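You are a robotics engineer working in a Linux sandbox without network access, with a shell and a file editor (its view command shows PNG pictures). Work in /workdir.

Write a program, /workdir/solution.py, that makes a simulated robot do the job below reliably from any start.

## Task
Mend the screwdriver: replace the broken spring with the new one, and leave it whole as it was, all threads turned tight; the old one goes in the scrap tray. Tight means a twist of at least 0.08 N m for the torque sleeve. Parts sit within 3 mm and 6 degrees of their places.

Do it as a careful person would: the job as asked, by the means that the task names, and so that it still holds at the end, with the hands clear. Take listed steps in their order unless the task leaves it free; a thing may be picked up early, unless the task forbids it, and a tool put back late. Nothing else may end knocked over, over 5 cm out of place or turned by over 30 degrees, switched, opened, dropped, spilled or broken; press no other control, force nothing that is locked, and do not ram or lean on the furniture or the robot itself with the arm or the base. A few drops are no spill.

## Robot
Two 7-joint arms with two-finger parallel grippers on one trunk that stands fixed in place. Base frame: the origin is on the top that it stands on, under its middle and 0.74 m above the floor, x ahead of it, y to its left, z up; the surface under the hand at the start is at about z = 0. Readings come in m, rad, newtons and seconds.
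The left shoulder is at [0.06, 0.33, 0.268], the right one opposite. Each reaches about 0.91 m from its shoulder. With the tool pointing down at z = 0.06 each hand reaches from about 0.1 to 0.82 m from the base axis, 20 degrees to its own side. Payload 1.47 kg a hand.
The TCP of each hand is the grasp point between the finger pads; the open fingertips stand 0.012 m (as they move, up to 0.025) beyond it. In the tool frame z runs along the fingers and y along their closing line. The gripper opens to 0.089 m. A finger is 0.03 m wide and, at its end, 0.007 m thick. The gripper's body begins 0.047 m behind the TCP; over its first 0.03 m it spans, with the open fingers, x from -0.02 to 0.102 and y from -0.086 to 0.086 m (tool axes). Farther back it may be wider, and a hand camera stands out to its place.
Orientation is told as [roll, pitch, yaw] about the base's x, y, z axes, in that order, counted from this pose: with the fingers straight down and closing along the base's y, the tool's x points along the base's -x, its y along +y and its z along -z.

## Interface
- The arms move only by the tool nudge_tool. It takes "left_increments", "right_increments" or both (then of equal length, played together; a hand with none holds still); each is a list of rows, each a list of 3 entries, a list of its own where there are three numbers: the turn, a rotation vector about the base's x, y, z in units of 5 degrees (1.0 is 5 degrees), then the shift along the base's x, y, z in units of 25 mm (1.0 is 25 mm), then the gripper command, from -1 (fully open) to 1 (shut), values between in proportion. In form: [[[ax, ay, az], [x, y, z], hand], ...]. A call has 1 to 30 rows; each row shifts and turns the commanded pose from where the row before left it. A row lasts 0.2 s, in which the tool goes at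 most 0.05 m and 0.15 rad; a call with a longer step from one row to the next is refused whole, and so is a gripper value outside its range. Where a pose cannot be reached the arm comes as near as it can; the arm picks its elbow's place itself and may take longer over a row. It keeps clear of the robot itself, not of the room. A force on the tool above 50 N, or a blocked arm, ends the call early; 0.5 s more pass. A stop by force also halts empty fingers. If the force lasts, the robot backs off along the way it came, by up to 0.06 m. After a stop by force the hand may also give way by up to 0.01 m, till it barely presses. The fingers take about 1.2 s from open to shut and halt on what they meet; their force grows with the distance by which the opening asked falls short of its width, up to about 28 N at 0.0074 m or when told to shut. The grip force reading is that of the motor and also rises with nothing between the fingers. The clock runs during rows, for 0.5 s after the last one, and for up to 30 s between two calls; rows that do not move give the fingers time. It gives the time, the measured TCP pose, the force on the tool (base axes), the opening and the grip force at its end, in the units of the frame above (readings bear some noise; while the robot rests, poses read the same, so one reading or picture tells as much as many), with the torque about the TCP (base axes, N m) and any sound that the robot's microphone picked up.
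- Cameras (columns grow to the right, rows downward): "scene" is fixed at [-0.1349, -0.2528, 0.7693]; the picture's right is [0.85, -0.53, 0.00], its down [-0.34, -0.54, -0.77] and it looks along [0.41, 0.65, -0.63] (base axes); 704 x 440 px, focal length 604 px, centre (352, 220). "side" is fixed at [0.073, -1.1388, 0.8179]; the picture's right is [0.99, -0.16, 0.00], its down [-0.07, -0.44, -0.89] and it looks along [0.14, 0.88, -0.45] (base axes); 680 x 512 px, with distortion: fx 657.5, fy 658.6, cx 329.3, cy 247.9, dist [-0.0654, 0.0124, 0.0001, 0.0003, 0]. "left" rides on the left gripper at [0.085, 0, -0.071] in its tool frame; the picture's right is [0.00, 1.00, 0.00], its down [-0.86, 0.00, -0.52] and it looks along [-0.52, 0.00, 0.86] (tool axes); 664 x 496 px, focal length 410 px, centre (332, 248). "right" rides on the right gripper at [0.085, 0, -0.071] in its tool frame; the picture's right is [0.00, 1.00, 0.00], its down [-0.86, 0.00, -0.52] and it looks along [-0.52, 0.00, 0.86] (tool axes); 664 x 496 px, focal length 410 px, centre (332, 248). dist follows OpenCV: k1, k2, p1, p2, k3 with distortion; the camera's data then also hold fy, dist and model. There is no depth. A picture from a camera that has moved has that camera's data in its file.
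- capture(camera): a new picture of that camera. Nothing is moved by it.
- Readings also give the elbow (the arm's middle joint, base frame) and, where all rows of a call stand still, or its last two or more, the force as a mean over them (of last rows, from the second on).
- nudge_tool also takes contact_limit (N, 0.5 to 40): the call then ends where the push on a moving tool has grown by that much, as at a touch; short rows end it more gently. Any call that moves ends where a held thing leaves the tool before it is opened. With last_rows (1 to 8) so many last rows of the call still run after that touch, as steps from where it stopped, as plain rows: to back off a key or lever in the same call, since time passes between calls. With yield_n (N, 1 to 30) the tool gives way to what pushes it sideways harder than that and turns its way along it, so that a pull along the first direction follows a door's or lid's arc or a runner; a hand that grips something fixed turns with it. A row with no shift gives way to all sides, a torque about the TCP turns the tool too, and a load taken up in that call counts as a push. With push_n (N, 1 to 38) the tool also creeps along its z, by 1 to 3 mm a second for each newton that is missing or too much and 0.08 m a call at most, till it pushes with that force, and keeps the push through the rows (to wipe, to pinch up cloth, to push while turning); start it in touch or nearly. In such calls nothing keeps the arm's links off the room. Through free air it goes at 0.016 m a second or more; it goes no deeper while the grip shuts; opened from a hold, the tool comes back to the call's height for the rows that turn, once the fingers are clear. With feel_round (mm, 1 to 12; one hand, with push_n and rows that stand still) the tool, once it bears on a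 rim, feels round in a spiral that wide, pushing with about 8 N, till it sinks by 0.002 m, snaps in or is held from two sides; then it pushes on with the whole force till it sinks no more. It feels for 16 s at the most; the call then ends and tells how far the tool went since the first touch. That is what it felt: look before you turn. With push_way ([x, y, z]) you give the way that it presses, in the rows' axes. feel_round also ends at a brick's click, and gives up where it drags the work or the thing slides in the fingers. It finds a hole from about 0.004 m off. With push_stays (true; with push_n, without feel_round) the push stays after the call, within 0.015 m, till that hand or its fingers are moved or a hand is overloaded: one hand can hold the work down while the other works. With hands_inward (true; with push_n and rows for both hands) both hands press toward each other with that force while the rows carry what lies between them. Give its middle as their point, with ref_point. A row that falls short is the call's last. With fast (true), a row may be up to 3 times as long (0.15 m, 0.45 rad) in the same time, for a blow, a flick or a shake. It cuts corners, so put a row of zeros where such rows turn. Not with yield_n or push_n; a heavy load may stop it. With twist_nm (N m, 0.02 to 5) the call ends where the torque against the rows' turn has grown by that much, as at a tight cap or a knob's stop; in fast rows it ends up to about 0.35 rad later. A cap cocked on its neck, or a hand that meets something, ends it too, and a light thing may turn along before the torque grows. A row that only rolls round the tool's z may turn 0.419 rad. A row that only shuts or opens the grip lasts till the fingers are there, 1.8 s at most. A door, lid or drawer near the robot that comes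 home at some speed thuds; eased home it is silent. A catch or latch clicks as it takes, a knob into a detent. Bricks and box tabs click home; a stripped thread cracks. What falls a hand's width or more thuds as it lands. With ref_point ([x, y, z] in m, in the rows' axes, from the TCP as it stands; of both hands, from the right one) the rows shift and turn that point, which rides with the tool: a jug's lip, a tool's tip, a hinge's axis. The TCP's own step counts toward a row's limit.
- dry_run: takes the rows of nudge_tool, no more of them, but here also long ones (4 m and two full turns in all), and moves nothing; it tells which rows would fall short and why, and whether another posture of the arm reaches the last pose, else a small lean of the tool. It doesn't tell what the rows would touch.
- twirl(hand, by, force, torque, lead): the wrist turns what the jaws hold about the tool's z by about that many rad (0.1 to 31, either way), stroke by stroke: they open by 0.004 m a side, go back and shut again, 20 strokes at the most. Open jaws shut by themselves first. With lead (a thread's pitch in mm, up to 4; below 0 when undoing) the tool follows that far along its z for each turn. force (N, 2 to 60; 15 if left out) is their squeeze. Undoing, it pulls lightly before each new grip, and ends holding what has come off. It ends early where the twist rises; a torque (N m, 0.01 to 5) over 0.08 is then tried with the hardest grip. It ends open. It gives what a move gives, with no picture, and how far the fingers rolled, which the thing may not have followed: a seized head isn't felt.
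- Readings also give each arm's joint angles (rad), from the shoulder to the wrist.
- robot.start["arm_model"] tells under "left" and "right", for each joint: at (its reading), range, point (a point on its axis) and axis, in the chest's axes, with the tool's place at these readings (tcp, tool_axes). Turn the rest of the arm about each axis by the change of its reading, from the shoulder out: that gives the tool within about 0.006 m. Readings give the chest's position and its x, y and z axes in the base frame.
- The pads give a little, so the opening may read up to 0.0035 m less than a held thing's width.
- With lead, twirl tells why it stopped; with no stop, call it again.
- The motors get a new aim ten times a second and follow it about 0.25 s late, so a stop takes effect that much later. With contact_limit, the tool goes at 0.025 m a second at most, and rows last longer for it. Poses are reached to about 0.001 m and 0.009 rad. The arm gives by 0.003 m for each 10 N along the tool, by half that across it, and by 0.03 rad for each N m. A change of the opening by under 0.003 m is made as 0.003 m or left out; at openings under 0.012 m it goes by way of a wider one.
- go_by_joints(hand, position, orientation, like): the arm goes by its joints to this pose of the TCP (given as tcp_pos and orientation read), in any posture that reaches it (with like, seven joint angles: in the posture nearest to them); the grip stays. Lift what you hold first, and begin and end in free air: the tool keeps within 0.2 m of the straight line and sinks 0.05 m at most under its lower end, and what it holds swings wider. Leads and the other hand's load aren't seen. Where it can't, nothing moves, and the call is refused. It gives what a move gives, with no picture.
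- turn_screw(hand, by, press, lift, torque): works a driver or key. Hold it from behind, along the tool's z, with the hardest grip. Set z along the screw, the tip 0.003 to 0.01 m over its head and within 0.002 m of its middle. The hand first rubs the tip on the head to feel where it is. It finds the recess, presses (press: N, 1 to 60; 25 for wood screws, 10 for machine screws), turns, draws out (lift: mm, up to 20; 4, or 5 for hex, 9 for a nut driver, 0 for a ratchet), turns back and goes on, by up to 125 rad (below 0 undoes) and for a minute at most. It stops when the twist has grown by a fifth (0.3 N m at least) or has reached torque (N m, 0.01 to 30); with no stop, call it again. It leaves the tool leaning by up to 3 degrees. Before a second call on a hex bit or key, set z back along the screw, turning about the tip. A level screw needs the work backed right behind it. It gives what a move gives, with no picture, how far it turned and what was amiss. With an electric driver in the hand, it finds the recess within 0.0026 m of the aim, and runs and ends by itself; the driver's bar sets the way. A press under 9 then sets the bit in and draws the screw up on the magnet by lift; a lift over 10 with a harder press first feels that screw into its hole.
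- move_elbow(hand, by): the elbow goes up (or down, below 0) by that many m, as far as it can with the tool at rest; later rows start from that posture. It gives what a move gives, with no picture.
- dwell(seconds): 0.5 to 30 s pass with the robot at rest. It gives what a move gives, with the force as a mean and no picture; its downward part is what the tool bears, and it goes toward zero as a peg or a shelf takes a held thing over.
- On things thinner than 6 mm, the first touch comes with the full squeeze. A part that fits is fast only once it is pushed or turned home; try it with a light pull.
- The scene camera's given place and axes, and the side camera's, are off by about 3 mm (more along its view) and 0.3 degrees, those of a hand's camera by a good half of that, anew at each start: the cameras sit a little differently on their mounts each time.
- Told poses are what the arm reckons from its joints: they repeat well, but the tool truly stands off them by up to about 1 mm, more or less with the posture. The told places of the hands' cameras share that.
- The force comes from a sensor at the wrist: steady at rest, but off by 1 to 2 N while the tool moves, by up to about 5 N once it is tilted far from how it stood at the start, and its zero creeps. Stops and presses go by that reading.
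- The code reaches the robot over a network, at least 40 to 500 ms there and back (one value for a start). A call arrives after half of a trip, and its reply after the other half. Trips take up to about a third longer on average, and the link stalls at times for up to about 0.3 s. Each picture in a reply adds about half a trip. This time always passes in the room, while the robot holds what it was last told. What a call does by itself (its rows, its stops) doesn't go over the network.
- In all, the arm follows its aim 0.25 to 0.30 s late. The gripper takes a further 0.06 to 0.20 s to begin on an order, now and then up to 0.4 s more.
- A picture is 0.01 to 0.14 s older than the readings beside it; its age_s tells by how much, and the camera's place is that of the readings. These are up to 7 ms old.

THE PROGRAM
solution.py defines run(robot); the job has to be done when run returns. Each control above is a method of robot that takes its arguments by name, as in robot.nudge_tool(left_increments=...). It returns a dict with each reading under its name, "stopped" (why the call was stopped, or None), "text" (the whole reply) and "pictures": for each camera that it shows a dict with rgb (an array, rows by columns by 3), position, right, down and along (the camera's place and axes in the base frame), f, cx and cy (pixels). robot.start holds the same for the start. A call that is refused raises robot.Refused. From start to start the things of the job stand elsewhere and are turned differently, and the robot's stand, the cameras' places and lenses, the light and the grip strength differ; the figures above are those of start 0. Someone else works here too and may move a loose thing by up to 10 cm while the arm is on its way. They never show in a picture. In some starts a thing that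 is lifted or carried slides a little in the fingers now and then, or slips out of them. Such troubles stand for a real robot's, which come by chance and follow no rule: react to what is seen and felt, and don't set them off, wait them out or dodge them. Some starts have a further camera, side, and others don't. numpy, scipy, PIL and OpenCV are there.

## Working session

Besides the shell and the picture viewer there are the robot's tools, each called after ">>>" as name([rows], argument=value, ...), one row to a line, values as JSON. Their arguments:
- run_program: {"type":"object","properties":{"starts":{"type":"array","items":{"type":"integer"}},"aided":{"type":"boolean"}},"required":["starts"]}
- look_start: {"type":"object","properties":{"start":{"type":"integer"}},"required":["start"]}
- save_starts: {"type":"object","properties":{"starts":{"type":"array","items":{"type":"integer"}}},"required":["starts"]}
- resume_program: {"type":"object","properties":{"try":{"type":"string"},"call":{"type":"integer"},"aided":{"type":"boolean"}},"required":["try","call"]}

Start 0 reads:
time: 0.0
left_tcp_pos: [0.0683, 0.7302, 0.3706]
left_orientation: [0.0, 0.0, 0.002]
left_force: [0.0, 0.0, 0.0]
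left_moment: [0.0, 0.0, 0.0]
left_finger_gap: 0.0889
left_gripper_force: 0.1
left_joint angles: [-1.489, -0.255, -0.051, 1.897, -0.014, 1.499, 1.606]
left_elbow: [0.0551, 0.307, 0.565]
right_tcp_pos: [0.3183, 0.037, 0.3889]
right_orientation: [0.0, 0.0, 0.0]
right_force: [0.0, 0.0, 0.0]
right_moment: [0.0, 0.0, 0.0]
right_finger_gap: 0.0889
right_gripper_force: 0.0
right_joint angles: [0.876, -0.08, 0.079, 1.669, 0.005, 1.553, -2.189]
right_elbow: [0.0749, -0.305, 0.5639]
chest position: [-0.0001, -0.0001, 0.268]
chest axes: [[1.0, 0.0, 0.0], [0.0, 1.0, 0.0], [0.0, 0.0, 1.0]]
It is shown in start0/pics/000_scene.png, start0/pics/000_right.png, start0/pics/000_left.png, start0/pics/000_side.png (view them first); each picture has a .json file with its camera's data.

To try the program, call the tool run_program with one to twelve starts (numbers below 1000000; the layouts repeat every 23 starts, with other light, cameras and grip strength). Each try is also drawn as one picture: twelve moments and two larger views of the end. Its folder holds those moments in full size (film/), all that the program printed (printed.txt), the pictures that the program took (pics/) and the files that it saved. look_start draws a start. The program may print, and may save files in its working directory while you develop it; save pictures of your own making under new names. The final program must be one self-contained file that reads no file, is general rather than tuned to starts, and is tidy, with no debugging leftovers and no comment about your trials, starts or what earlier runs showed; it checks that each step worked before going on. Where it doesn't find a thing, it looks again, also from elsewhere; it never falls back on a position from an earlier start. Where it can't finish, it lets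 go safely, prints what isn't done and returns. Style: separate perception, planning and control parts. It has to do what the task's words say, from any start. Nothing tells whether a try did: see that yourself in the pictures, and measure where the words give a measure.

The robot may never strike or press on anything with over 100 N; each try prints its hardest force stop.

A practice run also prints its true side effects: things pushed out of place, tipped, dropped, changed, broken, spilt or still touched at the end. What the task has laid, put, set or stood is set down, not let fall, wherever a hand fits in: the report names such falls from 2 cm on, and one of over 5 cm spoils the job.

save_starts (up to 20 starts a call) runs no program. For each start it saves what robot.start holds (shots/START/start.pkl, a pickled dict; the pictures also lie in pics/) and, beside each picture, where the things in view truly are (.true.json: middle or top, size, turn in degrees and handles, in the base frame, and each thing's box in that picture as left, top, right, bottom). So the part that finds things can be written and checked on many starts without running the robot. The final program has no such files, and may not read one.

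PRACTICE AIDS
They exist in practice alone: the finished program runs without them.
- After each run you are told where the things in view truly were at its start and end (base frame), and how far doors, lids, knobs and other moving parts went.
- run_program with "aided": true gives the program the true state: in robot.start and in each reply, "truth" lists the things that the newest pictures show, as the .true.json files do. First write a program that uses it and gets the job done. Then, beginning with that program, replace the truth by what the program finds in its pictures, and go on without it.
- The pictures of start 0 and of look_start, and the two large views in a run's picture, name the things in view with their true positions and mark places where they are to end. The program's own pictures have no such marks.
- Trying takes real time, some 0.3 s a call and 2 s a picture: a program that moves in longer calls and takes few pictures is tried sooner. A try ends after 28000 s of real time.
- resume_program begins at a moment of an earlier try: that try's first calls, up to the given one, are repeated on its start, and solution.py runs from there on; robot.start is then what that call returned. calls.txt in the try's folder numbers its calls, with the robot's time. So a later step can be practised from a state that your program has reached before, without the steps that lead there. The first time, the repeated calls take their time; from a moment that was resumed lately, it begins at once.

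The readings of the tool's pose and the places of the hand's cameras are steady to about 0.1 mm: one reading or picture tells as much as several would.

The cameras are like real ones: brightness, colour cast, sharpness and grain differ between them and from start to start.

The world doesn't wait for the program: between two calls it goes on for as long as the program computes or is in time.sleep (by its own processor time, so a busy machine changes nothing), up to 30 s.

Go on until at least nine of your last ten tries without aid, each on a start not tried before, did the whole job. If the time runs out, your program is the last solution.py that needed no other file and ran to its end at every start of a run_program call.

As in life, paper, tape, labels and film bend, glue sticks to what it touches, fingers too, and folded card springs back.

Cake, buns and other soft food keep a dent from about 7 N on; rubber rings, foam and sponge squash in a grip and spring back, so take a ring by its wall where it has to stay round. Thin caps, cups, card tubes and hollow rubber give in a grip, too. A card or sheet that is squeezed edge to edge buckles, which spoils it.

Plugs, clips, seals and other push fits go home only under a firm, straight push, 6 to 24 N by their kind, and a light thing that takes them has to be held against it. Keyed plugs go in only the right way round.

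```bash
cd /workdir; ls -laR . | head -50; cat start0/pics/*.json; nproc; free -g; python3 --version
```

```text
.:
total 16
drwxr-xr-x  4 agent agent 4096 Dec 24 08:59 .
drwxr-xr-x 22 root  root  4096 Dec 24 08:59 ..
drwxr-xr-x  2 agent agent 4096 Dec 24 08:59 pics
drwxr-xr-x  3 agent agent 4096 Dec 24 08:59 start0

./pics:
total 8
drwxr-xr-x 2 agent agent 4096 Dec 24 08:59 .
drwxr-xr-x 4 agent agent 4096 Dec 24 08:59 ..

./start0:
total 12
drwxr-xr-x 3 agent agent 4096 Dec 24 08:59 .
drwxr-xr-x 4 agent agent 4096 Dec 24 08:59 ..
drwxr-xr-x 2 agent agent 4096 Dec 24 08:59 pics

./start0/pics:
total 1812
drwxr-xr-x 2 agent agent   4096 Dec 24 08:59 .
drwxr-xr-x 3 agent agent   4096 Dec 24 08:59 ..
-rw-r--r-- 1 agent agent    193 Jan  1  1970 000_left.json
-rw-r--r-- 1 agent agent 460335 Jan  1  1970 000_left.png
-rw-r--r-- 1 agent agent    197 Jan  1  1970 000_right.json
-rw-r--r-- 1 agent agent 472641 Jan  1  1970 000_right.png
-rw-r--r-- 1 agent agent    199 Jan  1  1970 000_scene.json
-rw-r--r-- 1 agent agent 468999 Jan  1  1970 000_scene.png
-rw-r--r-- 1 agent agent    275 Jan  1  1970 000_side.json
-rw-r--r-- 1 agent agent 419258 Jan  1  1970 000_side.png
{"position": [-0.0161, 0.7313, 0.4404], "right": [-0.0013, 1.0, 0.0001], "down": [0.8554, 0.0011, 0.518], "along": [0.518, 0.0007, -0.8554], "f": 409.5, "cx": 332.0, "cy": 248.0, "age_s": 0.02}{"position": [0.2327, 0.0375, 0.4593], "right": [-0.0003, 1.0, -0.0007], "down": [0.8549, 0.0006, 0.5188], "along": [0.5188, -0.0004, -0.8549], "f": 409.5, "cx": 332.0, "cy": 248.0, "age_s": 0.032}{"position": [-0.1349, -0.2528, 0.7693], "right": [0.8451, -0.5346, 0.0], "down": [-0.3391, -0.536, -0.7731], "along": [0.4133, 0.6534, -0.6343], "f": 604.4, "cx": 352.0, "cy": 220.0, "age_s": 0.025}{"position": [0.073, -1.1388, 0.8179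], "right": [0.9871, -0.1603, 0.0], "down": [-0.072, -0.4434, -0.8934], "along": [0.1433, 0.8819, -0.4492], "f": 657.5, "cx": 329.3, "cy": 247.9, "fy": 658.6, "dist": [-0.0654, 0.0124, 0.0001, 0.0003, 0], "model": "radial", "age_s": 0.039}2
               total        used        free      shared  buff/cache   available
Mem:               3           0           3           0           0           3
Swap:              0           0           0
Python 3.13.15
```

View /workdir/start0/pics/000_scene.png

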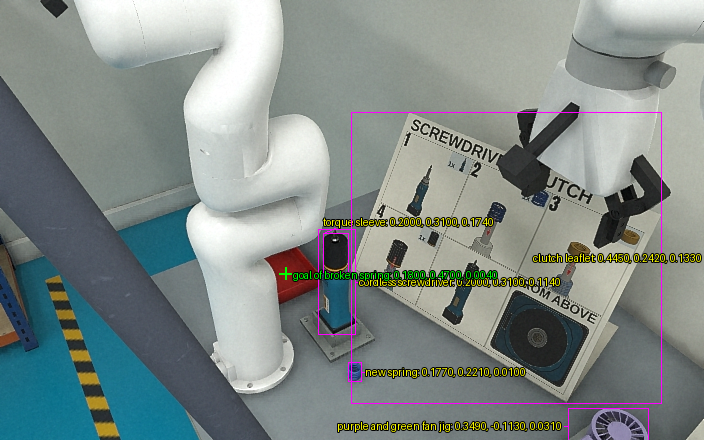

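View /workdir/start0/pics/000_right.png

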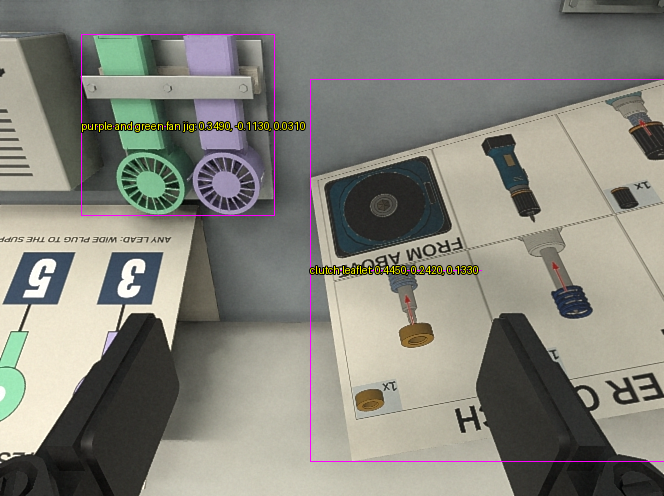

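View /workdir/start0/pics/000_left.png

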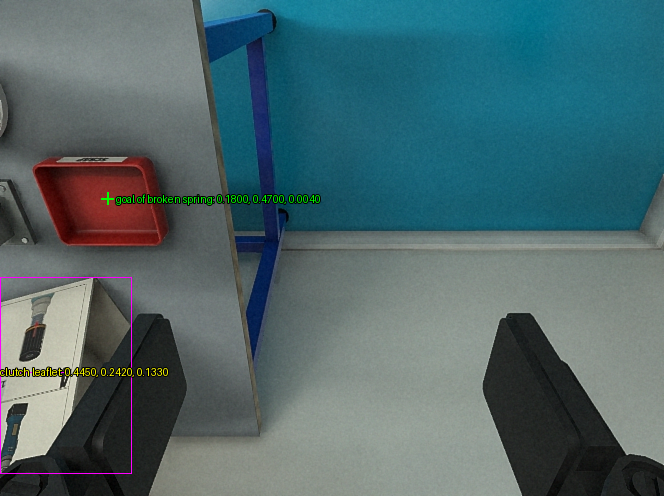

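View /workdir/start0/pics/000_side.png

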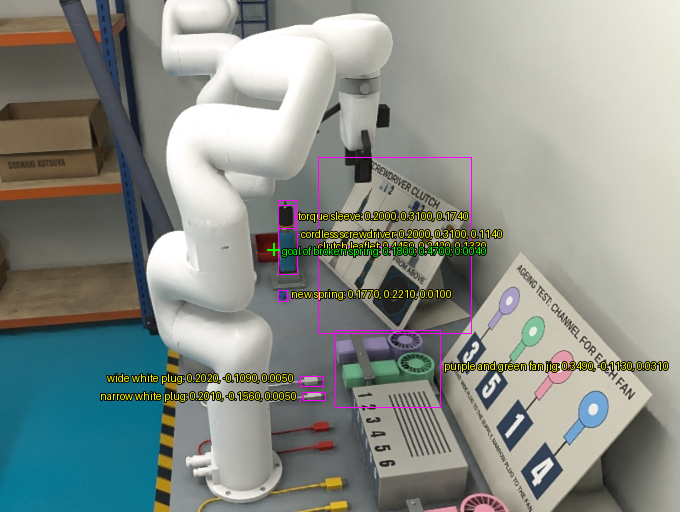

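>>> save_starts(starts=[0,1,2,3,4,5,6,7,8,9,10,11])

```text
shots/0: start.pkl, pics/000_scene.true.json, pics/000_right.true.json, pics/000_left.true.json, pics/000_side.true.json
shots/1: start.pkl, pics/000_scene.true.json, pics/000_right.true.json, pics/000_left.true.json, pics/000_side.true.json
shots/2: start.pkl, pics/000_scene.true.json, pics/000_right.true.json, pics/000_left.true.json, pics/000_side.true.json
shots/3: start.pkl, pics/000_scene.true.json, pics/000_right.true.json, pics/000_left.true.json, pics/000_side.true.json
shots/4: start.pkl, pics/000_scene.true.json, pics/000_right.true.json, pics/000_left.true.json, pics/000_side.true.json
shots/5: start.pkl, pics/000_scene.true.json, pics/000_right.true.json, pics/000_left.true.json, pics/000_side.true.json
shots/6: start.pkl, pics/000_scene.true.json, pics/000_right.true.json, pics/000_left.true.json, pics/000_side.true.json
shots/7: start.pkl, pics/000_scene.true.json, pics/000_right.true.json, pics/000_left.true.json, pics/000_side.true.json
shots/8: start.pkl, pics/000_scene.true.json, pics/000_right.true.json, pics/000_left.true.json, pics/000_side.true.json
shots/9: start.pkl, pics/000_scene.true.json, pics/000_right.true.json, pics/000_left.true.json, pics/000_side.true.json
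shots/10: start.pkl, pics/000_scene.true.json, pics/000_right.true.json, pics/000_left.true.json, pics/000_side.true.json
shots/11: start.pkl, pics/000_scene.true.json, pics/000_right.true.json, pics/000_left.true.json, pics/000_side.true.json
```

```bash
cd /workdir; ls -R shots/0; for f in shots/0/pics/*.true.json; do echo $f; cat $f; echo; done; python3 -c "
import pickle
d=pickle.load(open('shots/0/start.pkl','rb'))
for k,v in d.items():
    if k=='pictures':
        for c,p in v.items(): print(c,{a:(b.shape if a=='rgb' else b) for a,b in p.items()})
    else: print(k,':',v)
"
```

```text
shots/0:
pics
start.pkl

shots/0/pics:
000_left.json
000_left.png
000_left.true.json
000_right.json
000_right.png
000_right.true.json
000_scene.json
000_scene.png
000_scene.true.json
000_side.json
000_side.png
000_side.true.json
shots/0/pics/000_left.true.json
{"time_s": 0.0, "things": [{"name": "new spring", "centre": [0.177, 0.221, 0.01], "size": [0.021, 0.02, 0.02], "yaw": 125.0, "tilt": 0, "foot_top_z": [0.0, 0.02]}, {"name": "torque sleeve", "centre": [0.2, 0.31, 0.174], "size": [0.036, 0.036, 0.045], "yaw": -90.0, "tilt": 0, "foot_top_z": [0.152, 0.197]}, {"name": "scrap tray", "top": [0.18, 0.47, 0.004], "size": [0.114, 0.094], "yaw": -90.0}, {"name": "clutch leaflet", "centre": [0.445, 0.242, 0.133], "size": [0.42, 0.193, 0.265], "yaw": -74.0, "tilt": 0, "foot_top_z": [0.0, 0.265], "box": [0, 277, 131, 473]}, {"name": "purple and green fan jig", "centre": [0.349, -0.113, 0.031], "size": [0.164, 0.178, 0.061], "yaw": -90.0, "tilt": 0, "foot_top_z": [0.0, 0.061]}, {"name": "wide white plug", "centre": [0.202, -0.109, 0.005], "size": [0.017, 0.01, 0.044], "yaw": -90.0, "tilt": 90, "foot_top_z": [0.0, 0.01]}, {"name": "cordless screwdriver", "centre": [0.2, 0.31, 0.114], "size":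 [0.05, 0.042, 0.211], "yaw": -90.0, "tilt": 0, "foot_top_z": [0.008, 0.219]}, {"name": "narrow white plug", "centre": [0.201, -0.156, 0.005], "size": [0.013, 0.01, 0.042], "yaw": -90.0, "tilt": 90, "foot_top_z": [0.0, 0.01]}]}
shots/0/pics/000_right.true.json
{"time_s": 0.0, "things": [{"name": "new spring", "centre": [0.177, 0.221, 0.01], "size": [0.021, 0.02, 0.02], "yaw": 125.0, "tilt": 0, "foot_top_z": [0.0, 0.02]}, {"name": "torque sleeve", "centre": [0.2, 0.31, 0.174], "size": [0.036, 0.036, 0.045], "yaw": -90.0, "tilt": 0, "foot_top_z": [0.152, 0.197]}, {"name": "scrap tray", "top": [0.18, 0.47, 0.004], "size": [0.114, 0.094], "yaw": -90.0}, {"name": "clutch leaflet", "centre": [0.445, 0.242, 0.133], "size": [0.42, 0.193, 0.265], "yaw": -74.0, "tilt": 0, "foot_top_z": [0.0, 0.265], "box": [310, 79, 664, 461]}, {"name": "purple and green fan jig", "centre": [0.349, -0.113, 0.031], "size": [0.164, 0.178, 0.061], "yaw": -90.0, "tilt": 0, "foot_top_z": [0.0, 0.061], "box": [81, 34, 274, 215]}, {"name": "wide white plug", "centre": [0.202, -0.109, 0.005], "size": [0.017, 0.01, 0.044], "yaw": -90.0, "tilt": 90, "foot_top_z": [0.0, 0.01]}, {"name": "cordless screwdriver", "centre": [0.2, 0.31, 0.114], "size": [0.05, 0.042, 0.211], "yaw": -90.0, "tilt": 0, "foot_top_z": [0.008, 0.219]}, {"name": "narrow white plug", "centre": [0.201, -0.156, 0.005], "size": [0.013, 0.01, 0.042], "yaw": -90.0, "tilt": 90, "foot_top_z": [0.0, 0.01]}]}
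shots/0/pics/000_scene.true.json
{"time_s": 0.0, "things": [{"name": "new spring", "centre": [0.177, 0.221, 0.01], "size": [0.021, 0.02, 0.02], "yaw": 125.0, "tilt": 0, "foot_top_z": [0.0, 0.02], "box": [348, 362, 361, 381]}, {"name": "torque sleeve", "centre": [0.2, 0.31, 0.174], "size": [0.036, 0.036, 0.045], "yaw": -90.0, "tilt": 0, "foot_top_z": [0.152, 0.197], "box": [323, 233, 348, 272]}, {"name": "scrap tray", "top": [0.18, 0.47, 0.004], "size": [0.114, 0.094], "yaw": -90.0}, {"name": "clutch leaflet", "centre": [0.445, 0.242, 0.133], "size": [0.42, 0.193, 0.265], "yaw": -74.0, "tilt": 0, "foot_top_z": [0.0, 0.265], "box": [351, 112, 661, 403]}, {"name": "purple and green fan jig", "centre": [0.349, -0.113, 0.031], "size": [0.164, 0.178, 0.061], "yaw": -90.0, "tilt": 0, "foot_top_z": [0.0, 0.061], "box": [568, 408, 648, 440]}, {"name": "wide white plug", "centre": [0.202, -0.109, 0.005], "size": [0.017, 0.01, 0.044], "yaw": -90.0, "tilt": 90, "foot_top_z": [0.0, 0.01]}, {"name": "cordless screwdriver", "centre": [0.2, 0.31, 0.114], "size": [0.05, 0.042, 0.211], "yaw": -90.0, "tilt": 0, "foot_top_z": [0.008, 0.219], "box": [318, 229, 355, 334]}, {"name": "narrow white plug", "centre": [0.201, -0.156, 0.005], "size": [0.013, 0.01, 0.042], "yaw": -90.0, "tilt": 90, "foot_top_z": [0.0, 0.01]}]}
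shots/0/pics/000_side.true.json
{"time_s": 0.0, "things": [{"name": "new spring", "centre": [0.177, 0.221, 0.01], "size": [0.021, 0.02, 0.02], "yaw": 125.0, "tilt": 0, "foot_top_z": [0.0, 0.02], "box": [278, 290, 287, 301]}, {"name": "torque sleeve", "centre": [0.2, 0.31, 0.174], "size": [0.036, 0.036, 0.045], "yaw": -90.0, "tilt": 0, "foot_top_z": [0.152, 0.197], "box": [278, 205, 294, 228]}, {"name": "scrap tray", "top": [0.18, 0.47, 0.004], "size": [0.114, 0.094], "yaw": -90.0}, {"name": "clutch leaflet", "centre": [0.445, 0.242, 0.133], "size": [0.42, 0.193, 0.265], "yaw": -74.0, "tilt": 0, "foot_top_z": [0.0, 0.265], "box": [318, 157, 471, 333]}, {"name": "purple and green fan jig", "centre": [0.349, -0.113, 0.031], "size": [0.164, 0.178, 0.061], "yaw": -90.0, "tilt": 0, "foot_top_z": [0.0, 0.061], "box": [335, 330, 440, 407]}, {"name": "wide white plug", "centre": [0.202, -0.109, 0.005], "size": [0.017, 0.01, 0.044], "yaw": -90.0, "tilt": 90, "foot_top_z": [0.0, 0.01], "box": [300, 376, 323, 386]}, {"name": "cordless screwdriver", "centre": [0.2, 0.31, 0.114], "size": [0.05, 0.042, 0.211], "yaw": -90.0, "tilt": 0, "foot_top_z": [0.008, 0.219], "box": [278, 200, 297, 274]}, {"name": "narrow white plug", "centre": [0.201, -0.156, 0.005], "size": [0.013, 0.01, 0.042], "yaw": -90.0, "tilt": 90, "foot_top_z": [0.0, 0.01], "box": [303, 392, 325, 400]}]}
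stopped : None
text : time: 0.0
left_tcp_pos: [0.0683, 0.7302, 0.3706]
left_orientation: [0.0, 0.0, 0.002]
left_force: [0.0, 0.0, 0.0]
left_moment: [0.0, 0.0, 0.0]
left_finger_gap: 0.0889
left_gripper_force: 0.1
left_joint angles: [-1.489, -0.255, -0.051, 1.897, -0.014, 1.499, 1.606]
left_elbow: [0.0551, 0.307, 0.565]
right_tcp_pos: [0.3183, 0.037, 0.3889]
right_orientation: [0.0, 0.0, 0.0]
right_force: [0.0, 0.0, 0.0]
right_moment: [0.0, 0.0, 0.0]
right_finger_gap: 0.0889
right_gripper_force: 0.0
right_joint angles: [0.876, -0.08, 0.079, 1.669, 0.005, 1.553, -2.189]
right_elbow: [0.0749, -0.305, 0.5639]
chest position: [-0.0001, -0.0001, 0.268]
chest axes: [[1.0, 0.0, 0.0], [0.0, 1.0, 0.0], [0.0, 0.0, 1.0]]
time : 0.0
left_tcp_pos : [0.0683, 0.7302, 0.3706]
left_orientation : [0.0, 0.0, 0.002]
left_force : [0.0, 0.0, 0.0]
left_moment : [0.0, 0.0, 0.0]
left_finger_gap : 0.0889
left_gripper_force : 0.1
left_joint angles : [-1.489, -0.255, -0.051, 1.897, -0.014, 1.499, 1.606]
left_elbow : [0.0551, 0.307, 0.565]
right_tcp_pos : [0.3183, 0.037, 0.3889]
right_orientation : [0.0, 0.0, 0.0]
right_force : [0.0, 0.0, 0.0]
right_moment : [0.0, 0.0, 0.0]
right_finger_gap : 0.0889
right_gripper_force : 0.0
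right_joint angles : [0.876, -0.08, 0.079, 1.669, 0.005, 1.553, -2.189]
right_elbow : [0.0749, -0.305, 0.5639]
chest position : [-0.0001, -0.0001, 0.268]
chest axes : [[1.0, 0.0, 0.0], [0.0, 1.0, 0.0], [0.0, 0.0, 1.0]]
scene {'position': array([-0.1349, -0.2528,  0.7693]), 'right': array([ 0.8451, -0.5346,  0.    ]), 'down': array([-0.3391, -0.536 , -0.7731]), 'along': array([ 0.4133,  0.6534, -0.6343]), 'f': 604.4, 'cx': 352.0, 'cy': 220.0, 'age_s': 0.025, 'rgb': (440, 704, 3)}
right {'position': array([0.2327, 0.0375, 0.4593]), 'right': array([-3.e-04,  1.e+00, -7.e-04]), 'down': array([8.549e-01, 6.000e-04, 5.188e-01]), 'along': array([ 5.188e-01, -4.000e-04, -8.549e-01]), 'f': 409.5, 'cx': 332.0, 'cy': 248.0, 'age_s': 0.032, 'rgb': (496, 664, 3)}
left {'position': array([-0.0161,  0.7313,  0.4404]), 'right': array([-1.3e-03,  1.0e+00,  1.0e-04]), 'down': array([0.8554, 0.0011, 0.518 ]), 'along': array([ 5.180e-01,  7.000e-04, -8.554e-01]), 'f': 409.5, 'cx': 332.0, 'cy': 248.0, 'age_s': 0.02, 'rgb': (496, 664, 3)}
side {'position': array([ 0.073 , -1.1388,  0.8179]), 'right': array([ 0.9871, -0.1603,  0.    ]), 'down': array([-0.072 , -0.4434, -0.8934]), 'along': array([ 0.1433,  0.8819, -0.4492]), 'f': 657.5, 'cx': 329.3, 'cy': 247.9, 'fy': 658.6, 'dist': array([-0.0654,  0.0124,  0.0001,  0.0003,  0.    ]), 'model': 'radial', 'age_s': 0.039, 'rgb': (512, 680, 3)}
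arm_model : {'left': {'at': [-1.48929, -0.25499, -0.05096, 1.89787, -0.01309, 1.49837, 1.60518], 'range': [[-3.05433, 3.05433], [-2.02458, 2.05949], [-3.05433, 3.05433], [-0.05236, 3.15905], [-3.05433, 3.05433], [-1.65806, 3.10669], [-3.05433, 3.05433]], 'point': [[0.06, 0.33, 0.0], [0.06, 0.33, 0.0], [0.054, 0.2563, 0.2836], [0.0555, 0.3071, 0.2968], [0.066, 0.6542, 0.3493], [0.066, 0.6542, 0.3493], [0.0685, 0.7301, 0.2523]], 'axis': [[0.0, 0.0, -1.0], [-0.9967, 0.0814, 0.0], [0.0205, 0.2514, -0.9677], [-0.9994, 0.0322, -0.0128], [-0.0331, -0.9968, 0.0723], [-0.9995, 0.0332, 0.0003], [0.0003, -0.0001, 1.0]], 'slides': [False, False, False, False, False, False, False], 'tcp': [0.0684, 0.7302, 0.1025], 'tool_axes': [[-1.0, -0.0011, 0.0003], [-0.0011, 1.0, 0.0001], [-0.0003, 0.0001, -1.0]]}, 'right': {'at': [0.87563, -0.07959, 0.07784, 1.66784, 0.00506, 1.55317, -2.18829], 'range': [[-3.05433, 3.05433], [-2.02458, 2.05949], [-3.05433, 3.05433], [-0.05236, 3.15905], [-3.05433, 3.05433], [-1.65806, 3.10669], [-3.05433, 3.05433]], 'point': [[0.06, -0.33, 0.0], [0.06, -0.33, 0.0], [0.0451, -0.3479, 0.2921], [0.0754, -0.3052, 0.2963], [0.2741, -0.0246, 0.3677], [0.2741, -0.0246, 0.3677], [0.3182, 0.0372, 0.2707]], 'axis': [[0.0, 0.0, 1.0], [-0.7679, 0.6405, 0.0], [-0.0509, -0.0611, 0.9968], [-0.8153, 0.5791, -0.0062], [0.5791, 0.8151, -0.0177], [-0.8152, 0.5791, -0.0011], [0.0008, -0.0008, -1.0]], 'slides': [False, False, False, False, False, False, False], 'tcp': [0.3183, 0.0371, 0.1209], 'tool_axes': [[-1.0, 0.0002, -0.0008], [0.0002, 1.0, -0.0008], [0.0008, -0.0008, -1.0]]}}
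```

>>> save_starts(starts=[12,13,14,15,16,17,18,19,20,21,22])

```text
shots/12: start.pkl, pics/000_scene.true.json, pics/000_right.true.json, pics/000_left.true.json, pics/000_side.true.json
shots/13: start.pkl, pics/000_scene.true.json, pics/000_right.true.json, pics/000_left.true.json, pics/000_side.true.json
shots/14: start.pkl, pics/000_scene.true.json, pics/000_right.true.json, pics/000_left.true.json, pics/000_side.true.json
shots/15: start.pkl, pics/000_scene.true.json, pics/000_right.true.json, pics/000_left.true.json, pics/000_side.true.json
shots/16: start.pkl, pics/000_scene.true.json, pics/000_right.true.json, pics/000_left.true.json, pics/000_side.true.json
shots/17: start.pkl, pics/000_scene.true.json, pics/000_right.true.json, pics/000_left.true.json, pics/000_side.true.json
shots/18: start.pkl, pics/000_scene.true.json, pics/000_right.true.json, pics/000_left.true.json, pics/000_side.true.json
shots/19: start.pkl, pics/000_scene.true.json, pics/000_right.true.json, pics/000_left.true.json, pics/000_side.true.json
shots/20: start.pkl, pics/000_scene.true.json, pics/000_right.true.json, pics/000_left.true.json, pics/000_side.true.json
shots/21: start.pkl, pics/000_scene.true.json, pics/000_right.true.json, pics/000_left.true.json, pics/000_side.true.json
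shots/22: start.pkl, pics/000_scene.true.json, pics/000_right.true.json, pics/000_left.true.json, pics/000_side.true.json
```

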